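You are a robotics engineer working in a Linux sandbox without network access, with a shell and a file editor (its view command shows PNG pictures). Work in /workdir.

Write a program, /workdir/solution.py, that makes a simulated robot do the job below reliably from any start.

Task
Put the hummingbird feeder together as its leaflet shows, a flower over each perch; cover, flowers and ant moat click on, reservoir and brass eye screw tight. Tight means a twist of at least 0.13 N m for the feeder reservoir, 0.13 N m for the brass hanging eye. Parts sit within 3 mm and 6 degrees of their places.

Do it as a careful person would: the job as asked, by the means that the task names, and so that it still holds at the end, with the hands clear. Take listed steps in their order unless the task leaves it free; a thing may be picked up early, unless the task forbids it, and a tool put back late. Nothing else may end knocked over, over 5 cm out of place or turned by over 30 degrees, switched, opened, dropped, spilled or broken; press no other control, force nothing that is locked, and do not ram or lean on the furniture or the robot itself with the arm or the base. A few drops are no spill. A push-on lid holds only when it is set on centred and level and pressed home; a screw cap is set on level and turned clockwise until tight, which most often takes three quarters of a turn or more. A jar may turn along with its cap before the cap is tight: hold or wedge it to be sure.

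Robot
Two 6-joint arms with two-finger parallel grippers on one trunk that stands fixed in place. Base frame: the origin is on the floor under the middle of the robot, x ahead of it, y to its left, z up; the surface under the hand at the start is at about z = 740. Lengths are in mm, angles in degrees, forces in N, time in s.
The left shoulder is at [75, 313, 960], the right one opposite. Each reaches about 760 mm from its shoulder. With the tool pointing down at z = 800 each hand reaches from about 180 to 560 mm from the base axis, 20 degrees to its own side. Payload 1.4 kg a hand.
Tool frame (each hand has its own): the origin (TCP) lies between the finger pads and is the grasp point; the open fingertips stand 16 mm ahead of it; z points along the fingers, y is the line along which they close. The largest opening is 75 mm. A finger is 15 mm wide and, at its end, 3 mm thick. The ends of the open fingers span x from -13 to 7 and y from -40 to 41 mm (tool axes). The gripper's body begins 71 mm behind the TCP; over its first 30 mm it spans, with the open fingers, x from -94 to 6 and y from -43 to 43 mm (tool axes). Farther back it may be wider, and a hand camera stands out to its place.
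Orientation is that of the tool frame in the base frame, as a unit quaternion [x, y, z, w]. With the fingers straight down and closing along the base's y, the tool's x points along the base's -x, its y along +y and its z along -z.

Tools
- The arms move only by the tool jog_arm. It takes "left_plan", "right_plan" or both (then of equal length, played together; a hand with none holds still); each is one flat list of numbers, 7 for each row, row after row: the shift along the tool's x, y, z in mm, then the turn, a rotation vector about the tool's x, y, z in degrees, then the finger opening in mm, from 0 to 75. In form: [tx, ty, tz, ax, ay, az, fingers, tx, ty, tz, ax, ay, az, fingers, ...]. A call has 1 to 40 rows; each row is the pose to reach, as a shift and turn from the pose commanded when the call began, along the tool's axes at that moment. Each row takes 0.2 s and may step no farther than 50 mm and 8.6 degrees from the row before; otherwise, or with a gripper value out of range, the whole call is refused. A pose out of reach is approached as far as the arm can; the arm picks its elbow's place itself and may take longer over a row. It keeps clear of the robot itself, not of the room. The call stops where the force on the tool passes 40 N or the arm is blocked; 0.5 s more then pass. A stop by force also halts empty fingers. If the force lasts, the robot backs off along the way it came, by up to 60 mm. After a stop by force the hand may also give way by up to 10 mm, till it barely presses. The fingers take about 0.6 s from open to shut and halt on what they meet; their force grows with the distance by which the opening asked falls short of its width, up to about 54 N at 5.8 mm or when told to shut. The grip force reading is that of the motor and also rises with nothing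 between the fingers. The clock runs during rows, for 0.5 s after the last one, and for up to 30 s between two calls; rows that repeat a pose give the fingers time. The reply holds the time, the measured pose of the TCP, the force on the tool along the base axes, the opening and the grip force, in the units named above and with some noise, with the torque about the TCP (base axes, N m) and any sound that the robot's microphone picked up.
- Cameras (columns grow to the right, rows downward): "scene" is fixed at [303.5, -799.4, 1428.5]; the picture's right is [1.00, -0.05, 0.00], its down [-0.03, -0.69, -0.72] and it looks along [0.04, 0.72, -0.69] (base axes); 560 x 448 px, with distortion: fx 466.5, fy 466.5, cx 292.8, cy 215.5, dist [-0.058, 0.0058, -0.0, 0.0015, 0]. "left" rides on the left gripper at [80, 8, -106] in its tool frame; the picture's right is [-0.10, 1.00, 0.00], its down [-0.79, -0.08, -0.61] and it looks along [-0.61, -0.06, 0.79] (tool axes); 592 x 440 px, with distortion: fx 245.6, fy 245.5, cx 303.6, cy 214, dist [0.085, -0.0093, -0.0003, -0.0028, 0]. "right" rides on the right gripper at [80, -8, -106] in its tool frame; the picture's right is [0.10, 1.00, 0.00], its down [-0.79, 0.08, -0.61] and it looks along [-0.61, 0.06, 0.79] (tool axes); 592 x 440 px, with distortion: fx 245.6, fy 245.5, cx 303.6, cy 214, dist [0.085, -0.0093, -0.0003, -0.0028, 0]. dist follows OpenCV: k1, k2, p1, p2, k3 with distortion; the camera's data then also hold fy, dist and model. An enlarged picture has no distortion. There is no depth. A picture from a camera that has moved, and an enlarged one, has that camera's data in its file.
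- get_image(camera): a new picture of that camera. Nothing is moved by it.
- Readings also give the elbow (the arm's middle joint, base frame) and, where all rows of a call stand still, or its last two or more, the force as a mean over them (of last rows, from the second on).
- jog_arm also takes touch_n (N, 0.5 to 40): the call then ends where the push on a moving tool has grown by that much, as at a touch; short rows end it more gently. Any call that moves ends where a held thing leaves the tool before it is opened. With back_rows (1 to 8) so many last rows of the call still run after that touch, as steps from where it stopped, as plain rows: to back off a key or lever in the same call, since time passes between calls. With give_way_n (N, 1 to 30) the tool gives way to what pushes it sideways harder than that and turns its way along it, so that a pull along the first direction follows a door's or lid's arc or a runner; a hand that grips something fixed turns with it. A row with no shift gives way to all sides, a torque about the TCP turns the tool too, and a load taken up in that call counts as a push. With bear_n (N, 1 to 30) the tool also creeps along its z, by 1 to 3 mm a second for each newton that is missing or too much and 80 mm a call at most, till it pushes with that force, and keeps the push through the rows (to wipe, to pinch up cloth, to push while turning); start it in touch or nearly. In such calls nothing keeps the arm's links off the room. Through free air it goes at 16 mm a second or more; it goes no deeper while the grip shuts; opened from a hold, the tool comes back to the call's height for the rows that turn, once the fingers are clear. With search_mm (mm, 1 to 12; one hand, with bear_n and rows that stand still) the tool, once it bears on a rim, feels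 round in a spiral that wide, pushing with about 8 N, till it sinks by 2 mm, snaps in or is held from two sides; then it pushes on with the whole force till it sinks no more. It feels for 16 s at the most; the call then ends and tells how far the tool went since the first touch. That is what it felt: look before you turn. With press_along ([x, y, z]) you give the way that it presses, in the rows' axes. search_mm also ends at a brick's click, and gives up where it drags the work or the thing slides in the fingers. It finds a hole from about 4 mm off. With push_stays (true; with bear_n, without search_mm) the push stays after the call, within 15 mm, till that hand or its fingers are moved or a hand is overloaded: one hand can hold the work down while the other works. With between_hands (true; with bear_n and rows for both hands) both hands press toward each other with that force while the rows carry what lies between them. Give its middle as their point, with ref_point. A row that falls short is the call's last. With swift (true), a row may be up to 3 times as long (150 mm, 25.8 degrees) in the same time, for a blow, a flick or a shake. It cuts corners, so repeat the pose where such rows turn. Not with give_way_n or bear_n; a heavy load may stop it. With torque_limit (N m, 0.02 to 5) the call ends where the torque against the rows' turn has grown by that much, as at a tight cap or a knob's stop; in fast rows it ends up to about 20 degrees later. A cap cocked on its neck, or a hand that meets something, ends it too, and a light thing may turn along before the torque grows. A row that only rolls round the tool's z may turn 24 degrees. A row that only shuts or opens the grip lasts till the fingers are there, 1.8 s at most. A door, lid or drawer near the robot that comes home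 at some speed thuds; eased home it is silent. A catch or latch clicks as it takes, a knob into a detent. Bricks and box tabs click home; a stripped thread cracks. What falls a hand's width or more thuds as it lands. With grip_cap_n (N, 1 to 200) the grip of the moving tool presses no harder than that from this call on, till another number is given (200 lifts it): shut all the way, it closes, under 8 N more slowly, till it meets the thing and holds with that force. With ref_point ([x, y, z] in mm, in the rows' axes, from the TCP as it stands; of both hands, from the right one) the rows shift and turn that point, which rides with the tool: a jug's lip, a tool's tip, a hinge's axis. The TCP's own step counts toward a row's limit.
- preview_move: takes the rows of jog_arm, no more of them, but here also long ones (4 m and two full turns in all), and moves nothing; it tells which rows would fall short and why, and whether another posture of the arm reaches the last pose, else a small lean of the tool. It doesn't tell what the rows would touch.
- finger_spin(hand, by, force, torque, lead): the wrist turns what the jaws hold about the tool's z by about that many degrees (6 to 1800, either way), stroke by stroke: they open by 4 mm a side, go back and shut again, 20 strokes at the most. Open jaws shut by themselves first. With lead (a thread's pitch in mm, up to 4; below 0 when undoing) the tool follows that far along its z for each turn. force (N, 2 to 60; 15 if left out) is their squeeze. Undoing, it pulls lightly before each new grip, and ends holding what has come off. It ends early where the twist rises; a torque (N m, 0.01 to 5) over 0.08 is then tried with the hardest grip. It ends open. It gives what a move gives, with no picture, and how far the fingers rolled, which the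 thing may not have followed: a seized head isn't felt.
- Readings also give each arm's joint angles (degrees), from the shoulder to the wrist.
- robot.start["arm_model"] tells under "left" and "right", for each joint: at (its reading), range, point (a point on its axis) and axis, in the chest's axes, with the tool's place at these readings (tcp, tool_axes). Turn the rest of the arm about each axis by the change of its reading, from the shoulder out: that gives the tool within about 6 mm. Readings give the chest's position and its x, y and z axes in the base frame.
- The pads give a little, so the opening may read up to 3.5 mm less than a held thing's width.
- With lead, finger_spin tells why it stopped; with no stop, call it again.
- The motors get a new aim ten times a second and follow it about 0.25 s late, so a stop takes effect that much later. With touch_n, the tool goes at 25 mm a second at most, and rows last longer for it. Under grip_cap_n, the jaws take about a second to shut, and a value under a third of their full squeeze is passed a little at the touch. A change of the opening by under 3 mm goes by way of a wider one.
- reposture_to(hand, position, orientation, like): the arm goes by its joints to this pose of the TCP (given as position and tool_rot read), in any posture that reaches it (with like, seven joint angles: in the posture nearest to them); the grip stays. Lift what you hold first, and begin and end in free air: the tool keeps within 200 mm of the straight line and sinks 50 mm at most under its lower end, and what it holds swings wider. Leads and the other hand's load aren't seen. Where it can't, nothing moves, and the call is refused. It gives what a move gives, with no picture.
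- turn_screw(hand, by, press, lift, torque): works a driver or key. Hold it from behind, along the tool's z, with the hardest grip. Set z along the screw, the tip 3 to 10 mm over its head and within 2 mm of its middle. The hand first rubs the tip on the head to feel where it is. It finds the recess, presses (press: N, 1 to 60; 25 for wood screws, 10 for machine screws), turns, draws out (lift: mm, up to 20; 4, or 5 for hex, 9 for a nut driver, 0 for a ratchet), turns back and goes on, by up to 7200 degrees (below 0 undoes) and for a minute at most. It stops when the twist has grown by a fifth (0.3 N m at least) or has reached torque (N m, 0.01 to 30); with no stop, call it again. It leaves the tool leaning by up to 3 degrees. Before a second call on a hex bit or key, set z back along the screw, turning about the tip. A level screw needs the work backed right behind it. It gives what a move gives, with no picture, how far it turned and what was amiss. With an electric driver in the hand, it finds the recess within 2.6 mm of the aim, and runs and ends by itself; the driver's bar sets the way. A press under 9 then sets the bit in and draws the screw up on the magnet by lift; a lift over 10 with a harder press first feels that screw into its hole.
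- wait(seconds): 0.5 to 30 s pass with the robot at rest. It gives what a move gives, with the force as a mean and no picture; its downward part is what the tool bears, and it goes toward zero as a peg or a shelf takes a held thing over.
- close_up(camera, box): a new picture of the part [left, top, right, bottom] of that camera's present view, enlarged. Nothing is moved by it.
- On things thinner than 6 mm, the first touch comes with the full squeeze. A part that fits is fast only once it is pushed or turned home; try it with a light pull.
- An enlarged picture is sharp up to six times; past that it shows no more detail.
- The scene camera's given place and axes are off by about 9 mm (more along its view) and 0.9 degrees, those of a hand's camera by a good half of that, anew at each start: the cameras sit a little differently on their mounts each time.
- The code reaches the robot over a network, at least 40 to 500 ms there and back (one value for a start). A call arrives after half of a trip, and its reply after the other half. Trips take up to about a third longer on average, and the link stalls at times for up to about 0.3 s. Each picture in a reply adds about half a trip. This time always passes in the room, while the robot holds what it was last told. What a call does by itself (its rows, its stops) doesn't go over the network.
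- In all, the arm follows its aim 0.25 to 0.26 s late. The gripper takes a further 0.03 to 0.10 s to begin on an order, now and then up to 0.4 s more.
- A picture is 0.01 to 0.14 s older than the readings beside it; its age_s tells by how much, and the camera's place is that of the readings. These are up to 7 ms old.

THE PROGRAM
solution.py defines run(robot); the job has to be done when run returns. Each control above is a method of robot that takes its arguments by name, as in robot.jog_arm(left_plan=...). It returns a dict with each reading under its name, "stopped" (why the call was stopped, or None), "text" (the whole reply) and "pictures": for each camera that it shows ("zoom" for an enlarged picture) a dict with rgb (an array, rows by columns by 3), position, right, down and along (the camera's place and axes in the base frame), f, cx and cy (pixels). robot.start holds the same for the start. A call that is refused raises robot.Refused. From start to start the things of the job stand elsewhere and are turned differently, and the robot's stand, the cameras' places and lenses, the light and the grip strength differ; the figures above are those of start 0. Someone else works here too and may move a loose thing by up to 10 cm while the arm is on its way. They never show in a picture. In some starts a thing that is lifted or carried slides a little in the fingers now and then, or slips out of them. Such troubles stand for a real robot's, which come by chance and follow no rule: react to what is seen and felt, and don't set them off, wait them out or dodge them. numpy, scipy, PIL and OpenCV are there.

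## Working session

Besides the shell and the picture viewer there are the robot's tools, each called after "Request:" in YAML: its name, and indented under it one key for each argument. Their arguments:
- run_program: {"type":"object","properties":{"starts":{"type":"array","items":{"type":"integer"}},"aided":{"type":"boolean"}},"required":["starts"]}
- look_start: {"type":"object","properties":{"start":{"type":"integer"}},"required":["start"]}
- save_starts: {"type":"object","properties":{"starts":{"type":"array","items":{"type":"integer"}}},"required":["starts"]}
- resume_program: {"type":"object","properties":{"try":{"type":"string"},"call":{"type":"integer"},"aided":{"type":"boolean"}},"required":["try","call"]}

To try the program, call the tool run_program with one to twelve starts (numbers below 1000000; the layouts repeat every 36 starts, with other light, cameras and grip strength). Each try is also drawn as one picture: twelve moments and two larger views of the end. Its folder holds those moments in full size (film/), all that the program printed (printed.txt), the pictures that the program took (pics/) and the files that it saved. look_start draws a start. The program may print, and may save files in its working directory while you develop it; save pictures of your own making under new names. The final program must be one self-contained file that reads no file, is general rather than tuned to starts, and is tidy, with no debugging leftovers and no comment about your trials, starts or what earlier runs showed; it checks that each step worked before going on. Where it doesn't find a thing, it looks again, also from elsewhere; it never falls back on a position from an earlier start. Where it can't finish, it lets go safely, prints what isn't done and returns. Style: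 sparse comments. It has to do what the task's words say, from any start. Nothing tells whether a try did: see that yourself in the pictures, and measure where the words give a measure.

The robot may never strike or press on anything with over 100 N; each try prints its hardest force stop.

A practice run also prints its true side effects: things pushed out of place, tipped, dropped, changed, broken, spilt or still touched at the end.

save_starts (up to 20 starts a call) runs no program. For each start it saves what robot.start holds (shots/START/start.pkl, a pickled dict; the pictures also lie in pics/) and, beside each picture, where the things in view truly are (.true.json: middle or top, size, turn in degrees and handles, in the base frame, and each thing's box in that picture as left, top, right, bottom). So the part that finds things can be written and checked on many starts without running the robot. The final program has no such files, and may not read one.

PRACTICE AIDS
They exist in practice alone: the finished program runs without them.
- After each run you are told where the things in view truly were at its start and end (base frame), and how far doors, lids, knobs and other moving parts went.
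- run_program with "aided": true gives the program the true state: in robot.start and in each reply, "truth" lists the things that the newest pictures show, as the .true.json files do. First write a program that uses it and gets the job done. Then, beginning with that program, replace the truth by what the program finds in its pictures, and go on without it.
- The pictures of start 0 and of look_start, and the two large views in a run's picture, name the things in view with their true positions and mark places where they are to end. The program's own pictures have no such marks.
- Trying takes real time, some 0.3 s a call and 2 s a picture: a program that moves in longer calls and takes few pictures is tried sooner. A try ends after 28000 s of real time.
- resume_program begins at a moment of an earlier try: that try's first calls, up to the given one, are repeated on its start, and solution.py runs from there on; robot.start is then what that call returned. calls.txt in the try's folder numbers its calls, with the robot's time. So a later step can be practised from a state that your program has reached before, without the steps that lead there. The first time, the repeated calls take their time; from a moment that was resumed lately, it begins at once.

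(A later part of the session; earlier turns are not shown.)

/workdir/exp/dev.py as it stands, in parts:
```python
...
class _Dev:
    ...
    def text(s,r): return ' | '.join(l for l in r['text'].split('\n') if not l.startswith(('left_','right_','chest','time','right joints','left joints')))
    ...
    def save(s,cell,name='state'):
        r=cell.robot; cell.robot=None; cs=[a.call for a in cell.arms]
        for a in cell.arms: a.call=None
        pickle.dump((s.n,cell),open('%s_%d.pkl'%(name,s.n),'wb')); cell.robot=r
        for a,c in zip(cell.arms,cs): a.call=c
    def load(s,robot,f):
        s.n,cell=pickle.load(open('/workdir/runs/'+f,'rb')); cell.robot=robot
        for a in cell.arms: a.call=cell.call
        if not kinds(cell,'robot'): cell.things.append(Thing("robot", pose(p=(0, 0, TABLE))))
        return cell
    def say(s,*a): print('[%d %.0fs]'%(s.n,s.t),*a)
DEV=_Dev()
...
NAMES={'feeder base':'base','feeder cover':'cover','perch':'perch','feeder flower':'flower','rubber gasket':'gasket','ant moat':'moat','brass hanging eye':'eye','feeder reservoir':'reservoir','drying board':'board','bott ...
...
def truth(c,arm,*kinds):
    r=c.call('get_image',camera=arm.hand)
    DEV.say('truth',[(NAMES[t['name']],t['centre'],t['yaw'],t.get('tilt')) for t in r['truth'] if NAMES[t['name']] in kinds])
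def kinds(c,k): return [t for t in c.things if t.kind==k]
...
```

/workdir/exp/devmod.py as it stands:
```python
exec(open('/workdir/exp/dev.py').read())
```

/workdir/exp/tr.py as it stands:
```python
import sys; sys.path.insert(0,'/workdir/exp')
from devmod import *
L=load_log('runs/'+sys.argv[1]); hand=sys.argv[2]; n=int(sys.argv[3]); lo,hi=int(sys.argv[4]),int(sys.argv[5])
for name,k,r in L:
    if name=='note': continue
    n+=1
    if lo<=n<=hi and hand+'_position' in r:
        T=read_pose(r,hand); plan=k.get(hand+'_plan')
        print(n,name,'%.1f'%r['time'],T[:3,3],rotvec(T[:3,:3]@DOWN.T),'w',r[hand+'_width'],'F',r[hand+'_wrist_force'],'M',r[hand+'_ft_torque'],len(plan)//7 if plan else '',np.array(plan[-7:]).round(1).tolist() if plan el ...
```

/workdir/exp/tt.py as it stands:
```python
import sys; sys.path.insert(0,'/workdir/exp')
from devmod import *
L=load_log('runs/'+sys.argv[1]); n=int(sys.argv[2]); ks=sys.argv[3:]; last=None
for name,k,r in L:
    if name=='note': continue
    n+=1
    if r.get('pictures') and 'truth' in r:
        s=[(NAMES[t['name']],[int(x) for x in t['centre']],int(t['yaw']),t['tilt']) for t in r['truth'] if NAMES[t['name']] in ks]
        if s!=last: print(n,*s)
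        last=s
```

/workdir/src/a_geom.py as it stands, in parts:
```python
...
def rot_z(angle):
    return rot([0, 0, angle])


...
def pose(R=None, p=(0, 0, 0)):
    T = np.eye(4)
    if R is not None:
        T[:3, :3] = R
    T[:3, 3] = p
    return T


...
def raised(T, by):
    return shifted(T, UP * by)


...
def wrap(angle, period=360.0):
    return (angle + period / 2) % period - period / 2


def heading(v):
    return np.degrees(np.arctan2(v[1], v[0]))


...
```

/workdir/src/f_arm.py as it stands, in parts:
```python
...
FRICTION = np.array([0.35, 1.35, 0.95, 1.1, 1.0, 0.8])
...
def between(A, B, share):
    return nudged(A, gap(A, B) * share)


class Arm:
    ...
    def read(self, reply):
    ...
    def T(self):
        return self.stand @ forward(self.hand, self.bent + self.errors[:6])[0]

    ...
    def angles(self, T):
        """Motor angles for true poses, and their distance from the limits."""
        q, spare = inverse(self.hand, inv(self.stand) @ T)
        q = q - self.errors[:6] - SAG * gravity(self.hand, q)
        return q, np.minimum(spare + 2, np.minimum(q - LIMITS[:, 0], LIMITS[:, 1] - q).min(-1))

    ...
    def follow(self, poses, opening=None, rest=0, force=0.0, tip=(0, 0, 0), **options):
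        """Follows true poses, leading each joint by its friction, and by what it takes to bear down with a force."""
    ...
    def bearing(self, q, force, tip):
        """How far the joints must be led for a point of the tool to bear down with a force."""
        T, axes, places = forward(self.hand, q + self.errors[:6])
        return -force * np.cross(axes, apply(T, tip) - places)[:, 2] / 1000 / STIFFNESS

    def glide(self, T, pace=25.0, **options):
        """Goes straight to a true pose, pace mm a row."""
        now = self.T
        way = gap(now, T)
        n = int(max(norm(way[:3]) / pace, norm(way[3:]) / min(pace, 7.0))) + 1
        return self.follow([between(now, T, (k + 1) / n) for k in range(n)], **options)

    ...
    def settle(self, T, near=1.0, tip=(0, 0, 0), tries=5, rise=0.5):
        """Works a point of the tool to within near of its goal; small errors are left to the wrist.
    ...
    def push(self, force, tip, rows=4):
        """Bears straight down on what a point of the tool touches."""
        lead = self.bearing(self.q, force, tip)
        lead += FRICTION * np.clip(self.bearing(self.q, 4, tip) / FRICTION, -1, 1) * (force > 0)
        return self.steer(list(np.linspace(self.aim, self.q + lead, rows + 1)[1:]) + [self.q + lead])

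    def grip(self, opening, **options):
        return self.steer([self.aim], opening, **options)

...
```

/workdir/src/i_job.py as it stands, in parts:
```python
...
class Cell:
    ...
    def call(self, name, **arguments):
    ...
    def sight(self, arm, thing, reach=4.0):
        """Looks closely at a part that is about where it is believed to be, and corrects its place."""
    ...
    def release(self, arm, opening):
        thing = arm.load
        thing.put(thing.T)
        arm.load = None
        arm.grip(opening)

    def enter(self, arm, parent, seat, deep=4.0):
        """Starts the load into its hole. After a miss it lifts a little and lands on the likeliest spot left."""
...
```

```bash
cd /workdir; python3 exp/tt.py 021_start16 282 base cover reservoir flower | cut -c1-200; python3 exp/tt.py 022_start16 307 base cover reservoir | cut -c1-200; python3 exp/tr.py 022_start16 left 307 308 352 | grep -v get_image | cut -c1-220
```

```text
285 ('base', [362, 79, 754], 97, 0) ('cover', [362, 79, 778], -82, 0) ('flower', [368, 38, 775], 97, 1) ('flower', [275, -141, 750], -54, 0) ('flower', [310, -425, 750], -51, 0) ('reservoir', [355, 74
290 ('base', [362, 79, 754], 97, 0) ('cover', [362, 79, 778], -82, 0) ('flower', [368, 38, 775], 97, 1) ('flower', [275, -141, 750], -54, 0) ('flower', [310, -425, 750], -51, 0) ('reservoir', [361, 80
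299 ('base', [361, 79, 754], 98, 0) ('cover', [360, 79, 778], -82, 1) ('flower', [556, -189, 750], -103, 0) ('flower', [366, 38, 775], 97, 0) ('flower', [275, -141, 750], -54, 0) ('flower', [310, -425
301 ('base', [361, 79, 754], 97, 0) ('cover', [361, 79, 777], -82, 0) ('flower', [556, -189, 750], -103, 0) ('flower', [367, 38, 775], 97, 1) ('flower', [275, -141, 750], -54, 0) ('flower', [310, -425
303 ('base', [361, 79, 754], 97, 0) ('cover', [361, 78, 778], -83, 0) ('flower', [556, -189, 750], -103, 0) ('flower', [366, 38, 775], 96, 1) ('flower', [275, -141, 750], -54, 0) ('flower', [310, -425
305 ('base', [361, 79, 754], 97, 0) ('cover', [361, 78, 778], -83, 0) ('flower', [556, -189, 750], -103, 0) ('flower', [366, 38, 775], 96, 1) ('flower', [275, -141, 750], -54, 0) ('flower', [310, -425
307 ('base', [361, 79, 754], 97, 0) ('cover', [361, 78, 777], -83, 0) ('flower', [556, -189, 750], -103, 0) ('flower', [366, 38, 775], 96, 1) ('flower', [275, -141, 750], -54, 0) ('flower', [310, -425
315 ('base', [359, 79, 754], 97, 0) ('cover', [359, 78, 778], -84, 0) ('reservoir', [359, 78, 848], 137, 0)
317 ('base', [359, 79, 754], 97, 0) ('cover', [359, 78, 778], -84, 0) ('reservoir', [359, 79, 848], 107, 0)
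319 ('base', [359, 79, 754], 97, 0) ('cover', [360, 79, 778], -84, 0) ('reservoir', [360, 79, 847], 77, 0)
321 ('base', [359, 79, 754], 97, 0) ('cover', [360, 79, 778], -85, 0) ('reservoir', [361, 79, 847], 47, 0)
323 ('base', [359, 79, 754], 97, 0) ('cover', [360, 80, 778], -85, 1) ('reservoir', [361, 79, 847], 17, 1)
331 ('base', [359, 80, 754], 97, 0) ('cover', [359, 81, 778], -87, 0) ('reservoir', [358, 81, 847], -12, 0)
333 ('base', [359, 80, 754], 97, 0) ('cover', [359, 81, 777], -87, 0) ('reservoir', [359, 81, 846], -43, 0)
335 ('base', [359, 80, 754], 97, 0) ('cover', [359, 81, 777], -87, 0) ('reservoir', [359, 81, 846], -73, 0)
337 ('base', [359, 80, 754], 97, 0) ('cover', [359, 81, 778], -87, 0) ('reservoir', [359, 81, 846], -102, 0)
339 ('base', [359, 80, 754], 97, 0) ('cover', [359, 81, 778], -88, 0) ('reservoir', [360, 81, 846], -132, 1)
346 ('base', [353, 84, 754], 96, 0) ('cover', [354, 84, 778], -93, 0) ('reservoir', [354, 84, 846], -163, 0)
348 ('base', [354, 84, 754], 96, 0) ('cover', [354, 84, 778], -93, 0) ('reservoir', [354, 84, 845], 167, 0)
350 ('base', [354, 84, 754], 96, 0) ('cover', [354, 84, 778], -93, 0) ('reservoir', [354, 84, 845], 138, 0)
352 ('base', [354, 84, 754], 96, 0) ('cover', [354, 84, 778], -93, 0) ('reservoir', [354, 84, 845], 108, 0)
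308 jog_arm 334.2 [358.8  76.5 882.2] [ -8.11  -6.56 -94.08] w 54.4 F [-0.9, -0.3, 1.3] M [0.06, 0.12, 0.0] 3 [-4.9, 15.0, -8.8, -3.1, -0.9, -1.5, 0.0] {} 
309 jog_arm 335.3 [359.   76.8 882.3] [ -8.11  -6.57 -94.  ] w 72.3 F [-0.1, 0.2, 0.3] M [-0.02, 0.0, -0.02] 1 [0.0, 0.0, 0.0, 0.0, 0.0, 0.0, 72.0] {} 
310 jog_arm 340.2 [361.   81.3 878.4] [  5.57 -10.08  50.65] w 72.3 F [1.2, -1.7, 0.6] M [-0.03, 0.02, -0.03] 20 [12.7, 1.0, -6.1, -27.8, -1.2, -145.1, 72.0] {} 
311 jog_arm 341.5 [358.2  79.9 878.6] [ 7.9  -9.01 74.8 ] w 72.3 F [1.8, -1.5, -0.1] M [0.0, -0.02, -0.01] 4 [12.2, 0.9, -3.0, -4.3, 1.9, -21.7, 72.0] {} 
312 jog_arm 342.5 [361.3  80.7 879.7] [  7.53 -10.13  75.35] w 72.3 F [2.4, -1.1, -0.3] M [-0.01, 0.0, 0.0] 2 [-4.0, -14.8, -3.3, 3.6, -1.3, -1.0, 72.0] {} 
313 jog_arm 344.0 [362.9  80.4 880.3] [  7.17 -10.39  75.67] w 54.5 F [1.6, -1.7, -0.1] M [0.0, 0.02, -0.03] 1 [0.0, 0.0, 0.0, 0.0, 0.0, 0.0, 0.0] {} 
314 jog_arm 346.0 [363.6  80.3 878.6] [  4.6  -10.85  46.22] w 54.5 F [2.5, -2.5, 5.3] M [0.12, 0.23, 0.07] 7 [0.4, 10.4, 23.4, 1.3, 1.2, 31.0, 0.0] {} 
316 jog_arm 348.1 [361.9  77.2 877.9] [  1.73 -10.82  16.11] w 54.5 F [-1.0, -0.4, 6.4] M [0.26, -0.06, 0.05] 7 [8.2, -2.5, 7.0, 4.8, 0.9, 30.6, 0.0] {} 
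318 jog_arm 350.2 [361.6  76.1 877.6] [ -1.15 -10.24 -13.57] w 54.5 F [-2.4, 1.2, 10.4] M [-0.02, -0.33, 0.06] 7 [2.5, -0.5, 6.7, 5.2, 1.2, 29.6, 0.0] {} 
320 jog_arm 352.3 [360.5  76.4 877.5] [ -4.23  -9.17 -43.49] w 54.5 F [-4.5, 1.3, 9.6] M [-0.11, -0.44, 0.05] 7 [9.1, 2.1, -1.5, 5.6, 2.6, 29.5, 0.0] {} 
322 jog_arm 354.4 [359.7  77.  877.7] [ -7.14  -7.63 -73.32] w 54.5 F [-3.0, 1.3, 13.6] M [-0.17, -0.52, 0.07] 7 [-0.0, -1.2, 0.2, 5.8, 0.2, 29.5, 0.0] {} 
324 jog_arm 355.7 [360.6  77.3 879.1] [ -7.01  -7.87 -73.41] w 54.5 F [-1.4, 1.2, 2.4] M [-0.08, -0.14, 0.05] 3 [-11.5, 9.9, -26.5, -4.1, -3.8, -1.0, 0.0] {} 
325 jog_arm 356.7 [360.7  77.4 879.1] [ -7.01  -7.87 -73.41] w 72.1 F [0.3, 0.4, 0.5] M [-0.01, 0.0, -0.01] 1 [0.0, 0.0, 0.0, 0.0, 0.0, 0.0, 72.0] {} 
326 jog_arm 361.4 [358.5  80.7 875.7] [  7.28 -10.11  74.37] w 72.1 F [-1.4, 1.4, -1.2] M [0.04, -0.04, 0.0] 20 [-2.2, -2.9, -4.3, -26.8, -2.4, -147.9, 72.0] {} 
327 jog_arm 362.2 [358.6  80.6 875.9] [  7.3  -10.02  75.93] w 72.1 F [-1.0, 1.5, -1.3] M [0.0, -0.03, -0.05] 1 [0.0, 0.0, 0.0, 0.0, 0.0, 0.0, 72.0] {} 
328 jog_arm 363.2 [362.3  81.2 876.2] [  6.94 -11.02  76.55] w 72.1 F [1.3, -1.2, -0.6] M [0.02, 0.08, 0.0] 2 [-6.4, -13.0, -6.7, 4.2, -1.1, -1.2, 72.0] {} 
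329 jog_arm 364.6 [362.9  81.3 876.6] [  6.94 -11.28  76.7 ] w 54.5 F [0.5, 0.3, 0.6] M [0.02, 0.03, -0.05] 1 [0.0, 0.0, 0.0, 0.0, 0.0, 0.0, 0.0] {} 
330 jog_arm 366.6 [362.4  82.3 874.8] [  4.14 -11.58  47.39] w 54.5 F [3.0, -1.4, 8.3] M [0.1, 0.29, 0.04] 7 [-2.9, 25.6, 31.5, -0.9, 1.4, 31.6, 0.0] {} 
332 jog_arm 368.8 [361.3  79.4 873.9] [  1.04 -10.95  17.05] w 54.5 F [-3.0, 1.3, 10.4] M [0.09, -0.36, 0.07] 7 [5.5, -7.7, 9.9, 5.1, 1.1, 30.3, 0.0] {} 
334 jog_arm 370.9 [360.   78.4 873.6] [ -1.96 -10.24 -13.11] w 54.5 F [-3.6, 0.9, 9.2] M [0.04, -0.35, 0.01] 7 [0.6, -2.0, 0.0, 6.0, 0.7, 29.6, 0.0] {} 
336 jog_arm 373.2 [358.8  78.3 873.7] [ -4.82  -9.05 -42.77] w 54.5 F [-4.5, 1.4, 9.7] M [-0.13, -0.44, 0.05] 7 [7.7, 2.2, -1.4, 5.8, 2.8, 29.4, 0.0] {} 
338 jog_arm 375.3 [358.6  79.  873.9] [ -7.86  -7.12 -72.67] w 54.5 F [-4.4, 2.3, 11.8] M [-0.08, -0.51, 0.05] 7 [-1.5, -0.9, 0.1, 5.9, 0.4, 29.5, 0.0] {} 
340 jog_arm 376.6 [359.7  79.5 875.1] [ -7.74  -7.37 -72.74] w 54.5 F [-0.7, 0.0, 2.8] M [-0.01, -0.21, -0.01] 3 [-10.7, 7.2, -26.4, -3.7, -3.5, -0.9, 0.0] {} 
341 jog_arm 377.6 [359.7  79.5 875.1] [ -7.74  -7.37 -72.74] w 71.8 F [0.3, -0.4, 0.5] M [0.04, 0.0, -0.01] 1 [0.0, 0.0, 0.0, 0.0, 0.0, 0.0, 72.0] {} 
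342 jog_arm 382.4 [357.9  84.1 871.7] [  5.59 -11.42  66.36] w 71.8 F [0.6, 0.1, 0.3] M [-0.04, 0.0, 0.01] 20 [5.3, -1.9, -6.4, -27.1, -5.9, -137.4, 72.0] {} 
343 jog_arm 383.3 [357.   83.  873.5] [  5.23 -10.95  67.3 ] w 71.8 F [1.2, -0.7, -0.4] M [-0.03, -0.06, -0.05] 2 [3.4, 0.2, -5.6, 0.1, 2.2, -0.7, 72.0] {} 
344 jog_arm 384.8 [356.5  83.  874.1] [  5.23 -10.83  67.56] w 54.9 F [0.7, -1.5, 0.7] M [0.02, -0.04, 0.02] 1 [0.0, 0.0, 0.0, 0.0, 0.0, 0.0, 0.0] {} 
345 jog_arm 386.8 [357.5  84.  872.1] [  2.8  -10.87  37.63] w 54.9 F [-2.2, 1.6, 8.2] M [-0.26, -0.22, 0.05] 7 [-2.0, 5.8, 34.4, 1.2, 0.6, 31.0, 0.0] {} 
347 jog_arm 388.9 [355.3  81.7 871.8] [-0.11 -9.76  7.58] w 54.9 F [-2.8, 3.1, 11.3] M [-0.29, -0.33, 0.05] 7 [6.4, -2.9, 3.7, 5.3, 1.2, 30.5, 0.0] {} heard: snap
349 jog_arm 391.1 [354.   82.2 871.7] [ -3.    -8.55 -22.06] w 54.8 F [-3.6, 2.2, 11.9] M [0.04, -0.22, 0.03] 7 [-0.8, -2.0, 0.4, 5.7, 0.9, 29.5, 0.0] {} 
351 jog_arm 393.2 [352.9  82.4 871.6] [ -5.34  -6.89 -52.01] w 54.8 F [-2.4, 2.0, 11.2] M [0.03, -0.33, 0.03] 7 [6.9, -0.2, -1.5, 5.8, 2.8, 29.4, 0.0] {} 
```

```bash
cd /workdir; cat runs/021_start16/solution.py; cat runs/021_start16/printed.txt | cut -c1-260; python3 exp/tr.py 021_start16 left 282 288 307 | grep -v get_image | cut -c1-220
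```

```text
import sys; sys.path.insert(0,'/workdir/exp')
from devmod import *
exec(open('/workdir/exp/steps.py').read())
@guarded
def run(robot):
    c=DEV.load(robot,'020_start16/state_282.pkl'); L,R=c.arms; arm=L
    base,cover=c.base,kinds(c,'cover')[0]; res=arm.load; H=inv(res.pose)
    S=SEATS['reservoir'][1][0]
    for a in range(0,360,20): 
        T=cover.T@S@pose(rot_z(a))@H; q,sp=arm.angles(raised(T,45)); print(a,round(sp),q[5].round(),end='; ')
    ok=[a for a in range(0,360,10) if all(arm.angles(raised(cover.T@S@pose(rot_z(a-b))@H,h))[1]>4 for b in (0,40,80,120) for h in (0,45))]; print(ok)
    seat=S@pose(rot_z(ok[len(ok)//2]))
    c.enter(arm,cover,seat,3); goal=cover.T@seat; tip=res.pose[:3,3]
    for F in (3,8):
        r=arm.push(F,tip); DEV.say(F,gap(goal,res.T),arm.force,DEV.text(r))
    truth(c,arm,'base','reservoir'); DEV.save(c)
    T0=res.T
    for k in range(4):
        r=arm.follow([pose(rot_z(-30*k-a)@T0[:3,:3],np.r_[T0[:2,3],res.T[2,3]])@H for a in range(5,31,5)],rest=1,force=6,tip=tip)
        DEV.say(k,gap(goal,res.T),arm.force,arm.torque,arm.aim-arm.q,DEV.text(r)); truth(c,arm,'base','reservoir')
    DEV.save(c)
0 -34 152.0; 20 -54 172.0; 40 -51 -168.0; 60 -30 -147.0; 80 -10 -127.0; 100 11 -106.0; 120 19 -86.0; 140 23 -66.0; 160 26 -46.0; 180 28 -26.0; 200 30 -7.0; 220 30 12.0; 240 29 31.0; 260 26 50.0; 280 23 70.0; 300 19 90.0; 320 7 111.0; 340 -13 131.0; [220, 230, 
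[285 308s] fit base score 0.94 shown 0.56 [ 1.88  1.15 -0.25 -0.01 -0.12 -0.  ]
[290 314s] fit base score 0.95 shown 0.54 [-1.02 -2.28  0.02 -0.15 -0.07 -0.31]
[296 321s] peck [0. 0.] hover [ 0.43 -1.37 17.19] landed [-1.58  0.05 10.65] then [-0.73 -0.5   6.85] [0.2 0.  1.1] 
[297 323s] 3 [-1.23 -0.    5.27 -0.06  0.73 -0.11] [0.4 0.8 3.7] 
[298 324s] 8 [-1.76  0.37  4.25  0.02  0.86 -0.11] [ 0.5 -1.1  9.9] heard: pop
[299 324s] truth [('base', [361.0, 79.0, 754.0], 98.0, 0), ('reservoir', [360.0, 78.0, 850.0], -73.0, 1)]
[300 327s] 0 [ -1.23  -0.11   3.64  -0.19   1.14 -29.67] [-0.9  1.4  5.8] [-0.25  0.02  0.02] [ 0.7   2.53  0.45 -1.37 -0.2  -0.97] 
[301 327s] truth [('base', [361.0, 79.0, 754.0], 97.0, 0), ('reservoir', [361.0, 78.0, 849.0], -103.0, 0)]
[302 329s] 1 [ -2.4   -0.18   3.36  -0.13   0.88 -59.44] [ 2.5 -1.5  7.1] [0.17 0.34 0.04] [ 0.65  0.26  1.96 -1.19 -0.47 -1.26] 
[303 329s] truth [('base', [361.0, 79.0, 754.0], 97.0, 0), ('reservoir', [361.0, 79.0, 849.0], -133.0, 0)]
[304 331s] 2 [ -2.9   -0.31   3.45   0.18   0.56 -89.57] [ 3.  -1.6  7.4] [0.05 0.23 0.05] [ 0.51  0.32  1.81  1.13 -0.84 -1.25] 
[305 331s] truth [('base', [361.0, 79.0, 754.0], 97.0, 0), ('reservoir', [361.0, 79.0, 848.0], -163.0, 0)]
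[306 333s] 3 [  -3.43   -0.01    2.66    0.25    0.65 -119.39] [ 2.4 -1.1  7. ] [0.12 0.25 0.03] [ 0.49 -0.04  2.16  0.92 -1.05 -1.42] 
[307 333s] truth [('base', [361.0, 79.0, 754.0], 97.0, 0), ('reservoir', [361.0, 78.0, 848.0], 167.0, 0)]
[307 333s] cpu 4.0049749
288 jog_arm 312.6 [368.1  80.1 895.6] [  2.66 -11.46  25.69] w 54.4 F [1.8, -2.2, -0.8] M [-0.01, 0.04, -0.03] 2 [-0.9, -3.3, -3.7, 0.9, -0.3, -0.2, 0.0] {} 
289 jog_arm 313.7 [366.4  81.2 895.3] [  3.01 -11.    25.7 ] w 54.4 F [0.8, -1.9, -0.7] M [-0.03, -0.03, 0.01] 2 [7.7, 10.1, 3.7, -2.9, 1.9, 0.6, 0.0] {} 
291 jog_arm 315.8 [366.   77.9 895.3] [  2.31 -10.87  25.56] w 54.4 F [1.0, -1.6, -0.6] M [0.05, -0.01, 0.0] 2 [-0.3, -13.0, 2.3, 3.0, 0.5, -0.4, 0.0] {} 
292 jog_arm 316.8 [366.6  76.1 895.3] [  1.74 -10.87  25.57] w 54.4 F [0.6, -1.3, -1.0] M [0.05, 0.01, -0.01] 2 [0.8, -0.9, 1.4, 0.0, 0.1, 0.1, 0.0] {} 
293 jog_arm 317.7 [365.9  78.6 895.2] [  2.55 -10.99  25.45] w 54.4 F [-0.1, 0.7, -0.7] M [-0.02, -0.01, 0.03] 2 [-0.4, 12.8, 0.9, -3.5, -0.8, 0.5, 0.0] {} 
294 jog_arm 318.7 [365.1  77.1 895.1] [  2.08 -10.65  25.46] w 54.4 F [-0.5, 0.7, -0.2] M [0.01, -0.01, -0.01] 2 [1.3, -12.3, -0.7, 3.1, 0.9, -0.3, 0.0] {} 
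295 jog_arm 320.1 [364.6  77.9 888.4] [ 2.89 -9.95 25.46] w 54.4 F [-1.5, 1.3, 1.0] M [0.01, -0.02, -0.03] 4 [5.3, 7.3, 15.6, -3.2, 1.3, 0.5, 0.0] {} 
296 jog_arm 321.2 [365.1  77.4 884.6] [  2.89 -10.19  25.35] w 54.4 F [0.2, 0.0, 1.1] M [0.02, -0.02, 0.01] 3 [2.1, 1.6, 6.3, -0.1, 0.1, -0.0, 0.0] {} 
297 jog_arm 322.8 [364.9  77.9 882.9] [  3.01 -10.19  25.35] w 54.4 F [0.4, 0.8, 3.7] M [-0.23, 0.15, 0.05] 5 [1.2, 6.7, 4.5, -1.9, -0.2, 0.4, 0.0] {} 
298 jog_arm 324.4 [364.7  78.5 881.9] [  3.12 -10.07  25.46] w 54.4 F [0.5, -1.1, 9.9] M [-0.36, 0.22, 0.01] 5 [4.6, 6.5, 12.4, -2.1, 0.6, 0.4, 0.0] {} heard: pop
300 jog_arm 326.8 [364.5  75.8 881.6] [ 0.   -9.41 -4.13] w 54.4 F [-0.9, 1.4, 5.8] M [-0.25, 0.02, 0.02] 7 [-1.3, -17.8, -9.6, 8.9, -0.9, 30.3, 0.0] {} 
302 jog_arm 328.9 [362.1  75.  882.1] [ -2.91  -9.2  -33.77] w 54.4 F [2.5, -1.5, 7.1] M [0.17, 0.34, 0.04] 7 [5.7, 1.9, -9.4, 5.6, -0.7, 29.5, 0.0] {} 
304 jog_arm 331.0 [359.6  75.1 882.4] [ -5.44  -8.34 -63.85] w 54.4 F [3.0, -1.6, 7.4] M [0.05, 0.23, 0.05] 7 [10.5, -1.2, -2.4, 5.9, 2.1, 29.4, 0.0] {} 
306 jog_arm 333.1 [358.1  75.9 881.7] [ -8.1   -6.56 -93.59] w 54.4 F [2.4, -1.1, 7.0] M [0.12, 0.25, 0.03] 7 [1.3, -1.5, -0.1, 5.3, 0.0, 29.5, 0.0] {} 
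```

```bash
cd /workdir; cat > solution.py <<'E'
import sys; sys.path.insert(0,'/workdir/exp')
from devmod import *
@guarded
def run(robot):
    r=robot.get_image(camera='left')
    for t in r['truth']:
        if NAMES[t['name']] in ('base','cover','reservoir','gasket'): print(t)
    print([k for k in r])
E
```

```text
(no output)
```

Request:
resume_program:
  try: "021_start16"
  call: 299
  aided: true

```text
start 16: the program ran to its end; ended at 325 s after 1 calls; force stops 0; side effects: feeder bottle is still touched; picture: runs/023_start16/film.png
truly, at the start (base frame, mm): feeder base middle [362.0, 79.0, 754.0], turned 97.0 degrees; perch middle [529.0, 115.0, 747.0], turned 142.0 degrees; perch middle [247.0, -322.0, 747.0], turned -159.0 degrees; perch middle [560.0, -436.0, 747.0], turned -37.0 degrees; perch middle [344.0, -81.0, 747.0], turned -113.0 degrees; rubber gasket middle [273.0, 432.0, 743.0], turned 176.0 degrees; feeder cover middle [323.0, 260.0, 756.0], turned 79.0 degrees; feeder flower middle [556.0, -189.0, 750.0], turned -103.0 degrees; feeder flower middle [293.0, -41.0, 750.0], turned -83.0 degrees; feeder flower middle [275.0, -141.0, 750.0], turned -54.0 degrees; feeder flower middle [310.0, -425.0, 750.0], turned -51.0 degrees; feeder reservoir middle [488.0, 355.0, 802.0], turned -74.0 degrees; ant moat middle [439.0, 434.0, 761.0], turned 172.0 degrees; brass hanging eye middle [219.0, 141.0, 761.0], turned 171.0 degrees; drying board middle [395.0, -235.0, 749.0], turned -90.0 degrees; bottle stand middle [485.0, 250.0, 748.0], turned -90.0 degrees
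truly, at the end (base frame, mm): feeder base middle [361.0, 78.0, 754.0], turned 98.0 degrees; perch middle [349.0, 163.0, 757.0], turned 98.0 degrees; perch middle [247.0, -322.0, 747.0], turned -159.0 degrees; perch middle [560.0, -436.0, 747.0], turned -37.0 degrees; perch middle [344.0, -81.0, 747.0], turned -113.0 degrees; rubber gasket middle [360.0, 78.0, 778.0], turned 98.0 degrees; feeder cover middle [360.0, 78.0, 778.0], turned -82.0 degrees; feeder flower middle [556.0, -189.0, 750.0], turned -103.0 degrees; feeder flower middle [366.0, 38.0, 775.0], turned 97.0 degrees; feeder flower middle [275.0, -141.0, 750.0], turned -54.0 degrees; feeder flower middle [310.0, -425.0, 750.0], turned -51.0 degrees; feeder reservoir middle [360.0, 78.0, 849.0], turned -73.0 degrees; ant moat middle [439.0, 434.0, 761.0], turned 172.0 degrees; brass hanging eye middle [219.0, 141.0, 761.0], turned 171.0 degrees; bottle stand middle [485.0, 250.0, 748.0], turned -90.0 degrees; drying board middle [395.0, -235.0, 749.0], turned -90.0 degrees
{'name': 'feeder base', 'centre': [361.0, 78.0, 754.0], 'size': [159.0, 159.0, 28.0], 'yaw': 98.0, 'tilt': 0, 'foot_top_z': [740.0, 768.0]}
{'name': 'rubber gasket', 'centre': [360.0, 78.0, 778.0], 'size': [29.0, 29.0, 6.0], 'yaw': 98.0, 'tilt': 1, 'foot_top_z': [775.0, 782.0]}
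{'name': 'feeder cover', 'centre': [360.0, 78.0, 778.0], 'size': [119.0, 119.0, 33.0], 'yaw': -82.0, 'tilt': 1, 'foot_top_z': [761.0, 795.0]}
{'name': 'feeder reservoir', 'centre': [360.0, 78.0, 849.0], 'size': [56.0, 56.0, 124.0], 'yaw': -73.0, 'tilt': 1, 'foot_top_z': [787.0, 912.0]}
['stopped', 'text', 'taken', 'truth', 'pictures']
[0 0s] cpu 0.703578122
```

```bash
cd /workdir; cat > solution.py <<'E'
import sys; sys.path.insert(0,'/workdir/exp')
from devmod import *
@guarded
def run(robot):
    c=DEV.load(robot,'022_start16/state_339.pkl'); L,R=c.arms; arm=L; res=arm.load; tip=res.pose[:3,3]
    r=arm.push(0,tip,2); DEV.say(arm.force,DEV.text(r))
    for k in range(3):
        r=arm.glide(raised(arm.T,8),4,rest=2); DEV.say(arm.T[:3,3],arm.force,DEV.text(r)); truth(c,arm,'base','cover','reservoir')
E
```

```text
(no output)
```

Request:
resume_program:
  try: "022_start16"
  call: 339
  aided: true

```text
start 16: the program ran to its end; ended at 382 s after 7 calls; force stops 0; side effects: feeder bottle is still touched; picture: runs/024_start16/film.png
truly, at the start (base frame, mm): feeder base middle [362.0, 79.0, 754.0], turned 97.0 degrees; perch middle [529.0, 115.0, 747.0], turned 142.0 degrees; perch middle [247.0, -322.0, 747.0], turned -159.0 degrees; perch middle [560.0, -436.0, 747.0], turned -37.0 degrees; perch middle [344.0, -81.0, 747.0], turned -113.0 degrees; rubber gasket middle [273.0, 432.0, 743.0], turned 176.0 degrees; feeder cover middle [323.0, 260.0, 756.0], turned 79.0 degrees; feeder flower middle [556.0, -189.0, 750.0], turned -103.0 degrees; feeder flower middle [293.0, -41.0, 750.0], turned -83.0 degrees; feeder flower middle [275.0, -141.0, 750.0], turned -54.0 degrees; feeder flower middle [310.0, -425.0, 750.0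], turned -51.0 degrees; feeder reservoir middle [488.0, 355.0, 802.0], turned -74.0 degrees; ant moat middle [439.0, 434.0, 761.0], turned 172.0 degrees; brass hanging eye middle [219.0, 141.0, 761.0], turned 171.0 degrees; drying board middle [395.0, -235.0, 749.0], turned -90.0 degrees; bottle stand middle [485.0, 250.0, 748.0], turned -90.0 degrees
truly, at the end (base frame, mm): feeder base middle [358.0, 82.0, 754.0], turned 97.0 degrees; perch middle [348.0, 166.0, 757.0], turned 97.0 degrees; perch middle [247.0, -322.0, 747.0], turned -159.0 degrees; perch middle [560.0, -436.0, 747.0], turned -37.0 degrees; perch middle [344.0, -81.0, 747.0], turned -113.0 degrees; rubber gasket middle [352.0, 86.0, 785.0], turned 95.0 degrees; feeder cover middle [353.0, 85.0, 785.0], turned -85.0 degrees; feeder flower middle [556.0, -189.0, 750.0], turned -103.0 degrees; feeder flower middle [357.0, 45.0, 781.0], turned 94.0 degrees; feeder flower middle [275.0, -141.0, 750.0], turned -54.0 degrees; feeder flower middle [310.0, -425.0, 750.0], turned -51.0 degrees; feeder reservoir middle [355.0, 84.0, 853.0], turned -133.0 degrees; ant moat middle [439.0, 434.0, 761.0], turned 172.0 degrees; brass hanging eye middle [219.0, 141.0, 761.0], turned 171.0 degrees; bottle stand middle [485.0, 250.0, 748.0], turned -90.0 degrees; drying board middle [395.0, -235.0, 749.0], turned -90.0 degrees
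[340 377s] [-2.5  1.2  2.8] 
[341 378s] [365.11  81.15 878.23] [-0.3 -0.4 -2.5] 
[342 378s] truth [('base', [359.0, 81.0, 754.0], 97.0, 0), ('cover', [359.0, 81.0, 781.0], -85.0, 1), ('reservoir', [360.0, 81.0, 849.0], -133.0, 1)]
[343 380s] [363.87  82.03 879.6 ] [ 0.2 -0.1 -2.5] 
[344 380s] truth [('base', [358.0, 81.0, 754.0], 97.0, 0), ('cover', [357.0, 82.0, 782.0], -85.0, 1), ('reservoir', [359.0, 82.0, 850.0], -133.0, 1)]
[345 382s] [361.44  83.83 881.92] [-0.5  0.  -2.6] 
[346 382s] truth [('base', [358.0, 82.0, 754.0], 97.0, 0), ('cover', [353.0, 85.0, 785.0], -85.0, 2), ('reservoir', [355.0, 84.0, 852.0], -133.0, 2)]
[346 382s] cpu 0.955087389
```

```bash
cd /workdir
python3 - <<'E'
import re
s=open('src/f_arm.py').read()
s=s.replace('''        lead += FRICTION * np.clip(self.bearing(self.q, 4, tip) / FRICTION, -1, 1) * (force > 0)
''','''        lead[:3] += np.clip(self.bearing(self.q, 4, tip), -FRICTION, FRICTION)[:3] * (force > 0)
''')
open('src/f_arm.py','w').write(s)
E
cat > solution.py <<'E'
import sys; sys.path.insert(0,'/workdir/exp')
from devmod import *
exec(open('/workdir/exp/steps.py').read())
def tr(c,arm,*ks):
    t=c.call('get_image',camera=arm.hand)['truth']; t={NAMES[x['name']]:x for x in t}
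    return [([int(v) for v in t[k]['centre']],int(t[k]['yaw']),t[k]['tilt']) for k in ks if k in t]
@guarded
def run(robot):
    c=DEV.load(robot,'020_start16/state_282.pkl'); L,R=c.arms; arm=L
    base,cover=c.base,kinds(c,'cover')[0]; res=arm.load; H=inv(res.pose)
    S=SEATS['reservoir'][1][0]
    seat=S@pose(rot_z(310))
    c.enter(arm,cover,seat,3); tip=res.pose[:3,3]; DEV.save(c)
    def about(A,a,T): return A@pose(rot_z(a),(0,0,3*a/360))@inv(A)@T
    total=0
    for s in range(7):
        A=cover.T@S
        if s==0:
            r=arm.push(5,tip); DEV.say('push',arm.force,arm.torque,DEV.text(r),tr(c,arm,'base','cover','reservoir'))
        r=arm.push(12,tip); DEV.say('push',arm.force,arm.torque,DEV.text(r),tr(c,arm,'base','cover','reservoir'))
        T0=arm.T; far=max(a for a in range(0,220,10) if all(arm.angles(about(A,-b,T0))[1]>6 for b in range(0,a+1,10)))
        a=0
        while a+30<=far:
            r=arm.follow([about(A,-a-b,T0) for b in range(6,31,6)],rest=1,force=12,tip=tip); a+=30; total+=30
            DEV.say(total,gap(about(A,-a,T0),arm.T),arm.force,arm.torque,DEV.text(r),tr(c,arm,'base','cover','reservoir'))
            if abs(arm.torque[2])>0.2: DEV.save(c); return
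        arm.push(0,tip,2); c.release(arm,74); T1=arm.T
        N=pose(DOWN,A[:3,3]+(0,0,100))
        ok=[a for a in range(0,360,5) if arm.angles(about(A,a,N)@pose())[1]>7]
        start=max(ok,key=lambda a: arm.angles(about(A,a,N))[0][5])
        N=pose(rot_z(start)@DOWN,A[:3,3]+(0,0,100))
        q0,q1=arm.q,arm.angles(N)[0]
        turn=wrap(heading(N[:3,0])-heading(T1[:3,0])-150)+150
        arm.follow([between(about(A,turn*k,T1),about(A,turn*(k-1),N),k) for k in np.linspace(0,1,int(turn/8)+2)[1:]],rest=1)
        c.sight(arm,base,3); A=cover.T@S; N=pose(N[:3,:3],A[:3,3]+(0,0,100))
        arm.settle(N,1.0,(0,0,0),3); DEV.say('regrip',turn,gap(N,arm.T)); r=arm.grip(0); DEV.say(arm.width,DEV.text(r))
        res.put(A,hand=arm); arm.load=res; tip=res.pose[:3,3]; DEV.save(c)
E
```

```text
(no output)
```

Request:
resume_program:
  try: "020_start16"
  call: 282
  aided: true

```text
start 16: the program ran to its end; ended at 420 s after 97 calls; force stops 0; side effects: feeder bottle is still touched; picture: runs/025_start16/film.png
truly, at the start (base frame, mm): feeder base middle [362.0, 79.0, 754.0], turned 97.0 degrees; perch middle [529.0, 115.0, 747.0], turned 142.0 degrees; perch middle [247.0, -322.0, 747.0], turned -159.0 degrees; perch middle [560.0, -436.0, 747.0], turned -37.0 degrees; perch middle [344.0, -81.0, 747.0], turned -113.0 degrees; rubber gasket middle [273.0, 432.0, 743.0], turned 176.0 degrees; feeder cover middle [323.0, 260.0, 756.0], turned 79.0 degrees; feeder flower middle [556.0, -189.0, 750.0], turned -103.0 degrees; feeder flower middle [293.0, -41.0, 750.0], turned -83.0 degrees; feeder flower middle [275.0, -141.0, 750.0], turned -54.0 degrees; feeder flower middle [310.0, -425.0, 750.0], turned -51.0 degrees; feeder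 reservoir middle [488.0, 355.0, 802.0], turned -74.0 degrees; ant moat middle [439.0, 434.0, 761.0], turned 172.0 degrees; brass hanging eye middle [219.0, 141.0, 761.0], turned 171.0 degrees; drying board middle [395.0, -235.0, 749.0], turned -90.0 degrees; bottle stand middle [485.0, 250.0, 748.0], turned -90.0 degrees
truly, at the end (base frame, mm): feeder base middle [366.0, 72.0, 754.0], turned 84.0 degrees; perch middle [375.0, 156.0, 757.0], turned 84.0 degrees; perch middle [247.0, -322.0, 747.0], turned -159.0 degrees; perch middle [560.0, -436.0, 747.0], turned -37.0 degrees; perch middle [344.0, -81.0, 747.0], turned -113.0 degrees; rubber gasket middle [367.0, 72.0, 778.0], turned 84.0 degrees; feeder cover middle [366.0, 72.0, 778.0], turned -97.0 degrees; feeder flower middle [556.0, -189.0, 750.0], turned -103.0 degrees; feeder flower middle [361.0, 31.0, 775.0], turned 82.0 degrees; feeder flower middle [275.0, -141.0, 750.0], turned -54.0 degrees; feeder flower middle [310.0, -425.0, 750.0], turned -51.0 degrees; feeder reservoir middle [366.0, 72.0, 843.0], turned -59.0 degrees; ant moat middle [439.0, 434.0, 761.0], turned 172.0 degrees; brass hanging eye middle [219.0, 141.0, 761.0], turned 171.0 degrees; bottle stand middle [485.0, 250.0, 748.0], turned -90.0 degrees; drying board middle [395.0, -235.0, 749.0], turned -90.0 degrees
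[342 376s] fit base score 0.83 shown 0.58 [ 0.43 -2.24 -0.09 -0.03  0.2  -0.97]
[343 378s] regrip 209.5151843088753 [-0.25  0.65 -0.45  0.07 -0.05  0.57]
[344 379s] 54.2 
[346 381s] push [-1.3  0.6 12.7] [-0.08 -0.5   0.01]  [([362, 79, 754], 98, 0), ([363, 78, 778], -82, 0), ([363, 78, 846], -93, 0)]
[348 383s] 450 [-0.18 -0.7  -0.09  0.14  0.23 -0.15] [-2.8  1.1 10.5] [-0.48 -0.34  0.02]  [([362, 78, 754], 98, 0), ([364, 78, 778], -83, 0), ([364, 78, 846], -123, 0)]
[350 385s] 480 [-0.16  0.93  0.21  0.13  0.28  0.05] [-3.5  2.  11.7] [-0.48 -0.42  0.04] heard: snap [([363, 79, 755], 97, 1), ([363, 78, 778], -83, 1), ([364, 78, 846], -153, 1)]
[352 387s] 510 [-0.69  1.85  0.03  0.09  0.5   0.38] [-3.   3.3 11.3] [-0.56 -0.33  0.04]  [([364, 79, 754], 97, 0), ([364, 79, 778], -84, 0), ([364, 78, 845], 178, 0)]
[354 389s] 540 [-1.49  2.65 -0.15  0.23  0.77  0.65] [-2.2  2.2 13.6] [-0.35 -0.34  0.05]  [([364, 79, 754], 97, 0), ([364, 79, 778], -84, 0), ([364, 78, 845], 148, 0)]
[356 391s] 570 [-2.08  3.77 -0.38  0.46  0.72  0.83] [ 0.8 -0.1 11.2] [-0.15 -0.26  0.06]  [([364, 79, 754], 97, 0), ([364, 79, 778], -84, 0), ([364, 79, 844], 118, 0)]
[358 393s] 600 [-1.32  4.32 -0.68  0.52  0.47  1.21] [ 0.7  0.4 11.8] [-0.18 -0.36  0.05]  [([364, 79, 754], 97, 0), ([364, 79, 778], -84, 0), ([364, 79, 844], 88, 0)]
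[360 395s] 630 [-0.4   4.53 -0.41  0.47  0.16  1.66] [-0.1  1.4 12.3] [-0.28 -0.41  0.02]  [([364, 79, 754], 97, 0), ([364, 79, 778], -84, 0), ([364, 78, 844], 59, 0)]
[365 404s] fit base score 0.95 shown 0.61 [ 0.98  0.14  0.5  -0.27 -0.09 -0.52]
[368 408s] regrip 207.87458839806385 [ 0.89  0.06 -0.12  0.07 -0.13  0.11]
[369 410s] 54.8 
[371 412s] push [ 1.  -0.2 14.9] [-0.11  0.26 -0.03]  [([365, 79, 754], 97, 0), ([365, 79, 778], -84, 0), ([365, 79, 844], 59, 0)]
[373 414s] 660 [-0.2  -0.02  0.28  0.19  0.44  0.09] [-3.4  1.6 11. ] [-0.43 -0.52  0.02]  [([366, 79, 754], 96, 0), ([366, 78, 778], -84, 0), ([366, 78, 844], 29, 1)]
[375 416s] 690 [-0.33  1.61  0.19  0.24  0.38  0.07] [-4.1  1.4 12. ] [-0.46 -0.43  0.02]  [([366, 79, 754], 96, 0), ([366, 78, 778], -84, 1), ([367, 78, 844], -1, 1)]
[377 418s] 720 [-0.69  2.7   0.26  0.04  0.67  0.63] [-3.3  3.4 12.8] [-0.4  -0.45  0.05]  [([366, 78, 754], 96, 0), ([366, 78, 778], -84, 0), ([367, 78, 844], -31, 0)]
[379 420s] 750 [-1.12 -1.89  0.04 -0.34  0.53  2.82] [ 1.5 -1.5 16.7] [ 0.14 -0.02  0.39]  [([366, 72, 754], 84, 0), ([366, 72, 778], -97, 0), ([366, 72, 843], -59, 0)]
[379 420s] cpu 8.82156145
```

```bash
cd /workdir; head -42 runs/025_start16/printed.txt | cut -c1-230; ls runs/025_start16
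```

```text
[285 308s] fit base score 0.95 shown 0.65 [ 1.99  1.64  0.15  0.11  0.09 -0.1 ]
[289 312s] fit base score 0.97 shown 0.55 [ 0.55 -3.32  0.09 -0.32 -0.12 -0.25]
[295 319s] peck [0. 0.] hover [ 2.35 -0.92 15.6 ] landed [-0.14  0.83  9.01] then [-1.19  1.57  5.35] [-0.2 -0.3  0. ] 
[297 321s] push [-0.5  0.9  6.6] [-0.17 -0.05  0.02] heard: pop [([361, 79, 754], 98, 0), ([361, 78, 778], -82, 1), ([362, 77, 850], -33, 1)]
[299 322s] push [-0.6  2.  12.5] [-0.48 -0.09  0.04]  [([361, 79, 754], 98, 0), ([361, 78, 778], -81, 1), ([362, 77, 850], -33, 1)]
[301 325s] 30 [-0.36  0.02 -0.94 -0.34  0.28  0.58] [-0.5  2.4 14.9] [-0.55 -0.17  0.01]  [([361, 79, 754], 98, 0), ([361, 78, 778], -82, 0), ([361, 78, 849], -63, 0)]
[303 327s] 60 [-0.98 -0.35 -0.96 -0.64  0.67  0.65] [ 0.5  0.2 12.2] [-0.34 -0.3   0.04]  [([361, 79, 754], 98, 0), ([361, 79, 778], -82, 0), ([362, 78, 849], -93, 0)]
[305 328s] 90 [-2.86 -0.2  -1.   -0.62  0.88  0.66] [ 3.2 -1.6 10.6] [0.17 0.44 0.08]  [([361, 79, 754], 98, 0), ([361, 79, 778], -82, 0), ([361, 79, 848], -123, 0)]
[307 330s] 120 [-3.98 -0.14 -0.95 -0.42  1.1   0.72] [ 3.3 -2.1 13.3] [0.27 0.41 0.08]  [([361, 79, 754], 98, 0), ([361, 79, 778], -82, 0), ([361, 79, 848], -153, 0)]
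[309 332s] 150 [-4.85  0.54 -0.94 -0.13  1.18  0.42] [ 2.3 -3.1 12.9] [0.39 0.32 0.04]  [([361, 79, 754], 98, 0), ([361, 79, 778], -82, 0), ([361, 79, 848], 177, 0)]
[311 334s] 180 [-4.71  1.19 -0.81  0.21  1.08  0.55] [ 0.8 -1.  10.1] [ 0.14 -0.08  0.04]  [([361, 79, 754], 98, 0), ([361, 79, 777], -82, 0), ([361, 79, 847], 147, 0)]
[313 336s] 210 [-4.66  2.21 -0.65  0.66  0.9   0.39] [-3.5  0.   7.6] [-0.2  -0.25  0.03]  [([361, 79, 754], 98, 0), ([361, 79, 778], -82, 0), ([362, 79, 847], 117, 0)]
[318 346s] fit base score 0.95 shown 0.57 [-0.86  0.53 -0.43  0.19  0.1   0.32]
[320 349s] regrip 222.0475300723275 [-0.07  0.36  0.44  0.26  0.07 -0.04]
[321 351s] 54.5 
[323 352s] push [-0.5  1.  14.4] [-0.03 -0.37  0.  ]  [([361, 79, 754], 98, 0), ([362, 78, 777], -82, 0), ([362, 78, 847], 117, 0)]
[325 354s] 240 [-0.04 -0.5   0.1  -0.05  0.02  0.2 ] [-2.3  0.  11.5] [-0.37 -0.41  0.08]  [([361, 79, 754], 98, 0), ([363, 79, 778], -82, 0), ([363, 78, 847], 87, 0)]
[327 356s] 270 [-0.63 -0.21 -0.29 -0.1   0.02  0.45] [-3.6  1.7 11.5] [-0.48 -0.28  0.06]  [([361, 79, 754], 98, 0), ([363, 78, 778], -82, 0), ([363, 78, 847], 57, 0)]
[329 358s] 300 [-0.44 -0.03  0.07  0.1   0.46  0.36] [-3.   1.1 10. ] [-0.41 -0.33  0.05]  [([361, 79, 754], 98, 0), ([363, 78, 778], -82, 1), ([363, 78, 847], 27, 1)]
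[331 360s] 330 [-1.78  0.69  0.05 -0.26  0.63  0.61] [-0.5  0.8 14.9] [-0.4  -0.3   0.04]  [([362, 79, 754], 98, 0), ([363, 78, 778], -82, 0), ([363, 78, 846], -2, 0)]
[333 362s] 360 [-1.75  1.11 -0.33 -0.18  0.75  0.61] [ 1.7 -0.1 12.6] [-0.11 -0.18  0.05]  [([362, 79, 754], 98, 0), ([363, 78, 777], -82, 0), ([363, 78, 846], -32, 0)]
[335 364s] 390 [-1.34  1.92 -0.57 -0.04  0.69  0.58] [ 1.3 -0.9 12.9] [0.03 0.01 0.07]  [([362, 79, 754], 98, 0), ([363, 78, 777], -82, 0), ([363, 78, 846], -62, 0)]
[337 366s] 420 [-0.91  1.91 -0.36  0.09  0.51  0.66] [ 1.5  0.2 12.2] [-0.04 -0.02  0.03]  [([362, 79, 754], 98, 0), ([363, 78, 777], -82, 0), ([363, 78, 845], -92, 0)]
[342 376s] fit base score 0.83 shown 0.58 [ 0.43 -2.24 -0.09 -0.03  0.2  -0.97]
[343 378s] regrip 209.5151843088753 [-0.25  0.65 -0.45  0.07 -0.05  0.57]
[344 379s] 54.2 
[346 381s] push [-1.3  0.6 12.7] [-0.08 -0.5   0.01]  [([362, 79, 754], 98, 0), ([363, 78, 778], -82, 0), ([363, 78, 846], -93, 0)]
[348 383s] 450 [-0.18 -0.7  -0.09  0.14  0.23 -0.15] [-2.8  1.1 10.5] [-0.48 -0.34  0.02]  [([362, 78, 754], 98, 0), ([364, 78, 778], -83, 0), ([364, 78, 846], -123, 0)]
[350 385s] 480 [-0.16  0.93  0.21  0.13  0.28  0.05] [-3.5  2.  11.7] [-0.48 -0.42  0.04] heard: snap [([363, 79, 755], 97, 1), ([363, 78, 778], -83, 1), ([364, 78, 846], -153, 1)]
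[352 387s] 510 [-0.69  1.85  0.03  0.09  0.5   0.38] [-3.   3.3 11.3] [-0.56 -0.33  0.04]  [([364, 79, 754], 97, 0), ([364, 79, 778], -84, 0), ([364, 78, 845], 178, 0)]
[354 389s] 540 [-1.49  2.65 -0.15  0.23  0.77  0.65] [-2.2  2.2 13.6] [-0.35 -0.34  0.05]  [([364, 79, 754], 97, 0), ([364, 79, 778], -84, 0), ([364, 78, 845], 148, 0)]
[356 391s] 570 [-2.08  3.77 -0.38  0.46  0.72  0.83] [ 0.8 -0.1 11.2] [-0.15 -0.26  0.06]  [([364, 79, 754], 97, 0), ([364, 79, 778], -84, 0), ([364, 79, 844], 118, 0)]
[358 393s] 600 [-1.32  4.32 -0.68  0.52  0.47  1.21] [ 0.7  0.4 11.8] [-0.18 -0.36  0.05]  [([364, 79, 754], 97, 0), ([364, 79, 778], -84, 0), ([364, 79, 844], 88, 0)]
[360 395s] 630 [-0.4   4.53 -0.41  0.47  0.16  1.66] [-0.1  1.4 12.3] [-0.28 -0.41  0.02]  [([364, 79, 754], 97, 0), ([364, 79, 778], -84, 0), ([364, 78, 844], 59, 0)]
[365 404s] fit base score 0.95 shown 0.61 [ 0.98  0.14  0.5  -0.27 -0.09 -0.52]
[368 408s] regrip 207.87458839806385 [ 0.89  0.06 -0.12  0.07 -0.13  0.11]
[369 410s] 54.8 
[371 412s] push [ 1.  -0.2 14.9] [-0.11  0.26 -0.03]  [([365, 79, 754], 97, 0), ([365, 79, 778], -84, 0), ([365, 79, 844], 59, 0)]
[373 414s] 660 [-0.2  -0.02  0.28  0.19  0.44  0.09] [-3.4  1.6 11. ] [-0.43 -0.52  0.02]  [([366, 79, 754], 96, 0), ([366, 78, 778], -84, 0), ([366, 78, 844], 29, 1)]
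[375 416s] 690 [-0.33  1.61  0.19  0.24  0.38  0.07] [-4.1  1.4 12. ] [-0.46 -0.43  0.02]  [([366, 79, 754], 96, 0), ([366, 78, 778], -84, 1), ([367, 78, 844], -1, 1)]
[377 418s] 720 [-0.69  2.7   0.26  0.04  0.67  0.63] [-3.3  3.4 12.8] [-0.4  -0.45  0.05]  [([366, 78, 754], 96, 0), ([366, 78, 778], -84, 0), ([367, 78, 844], -31, 0)]
[379 420s] 750 [-1.12 -1.89  0.04 -0.34  0.53  2.82] [ 1.5 -1.5 16.7] [ 0.14 -0.02  0.39]  [([366, 72, 754], 84, 0), ([366, 72, 778], -97, 0), ([366, 72, 843], -59, 0)]
calls.txt
dbg
film
film.png
log.pkl
pics
printed.txt
solution.py
state_295.pkl
state_321.pkl
state_344.pkl
state_369.pkl
state_379.pkl
```

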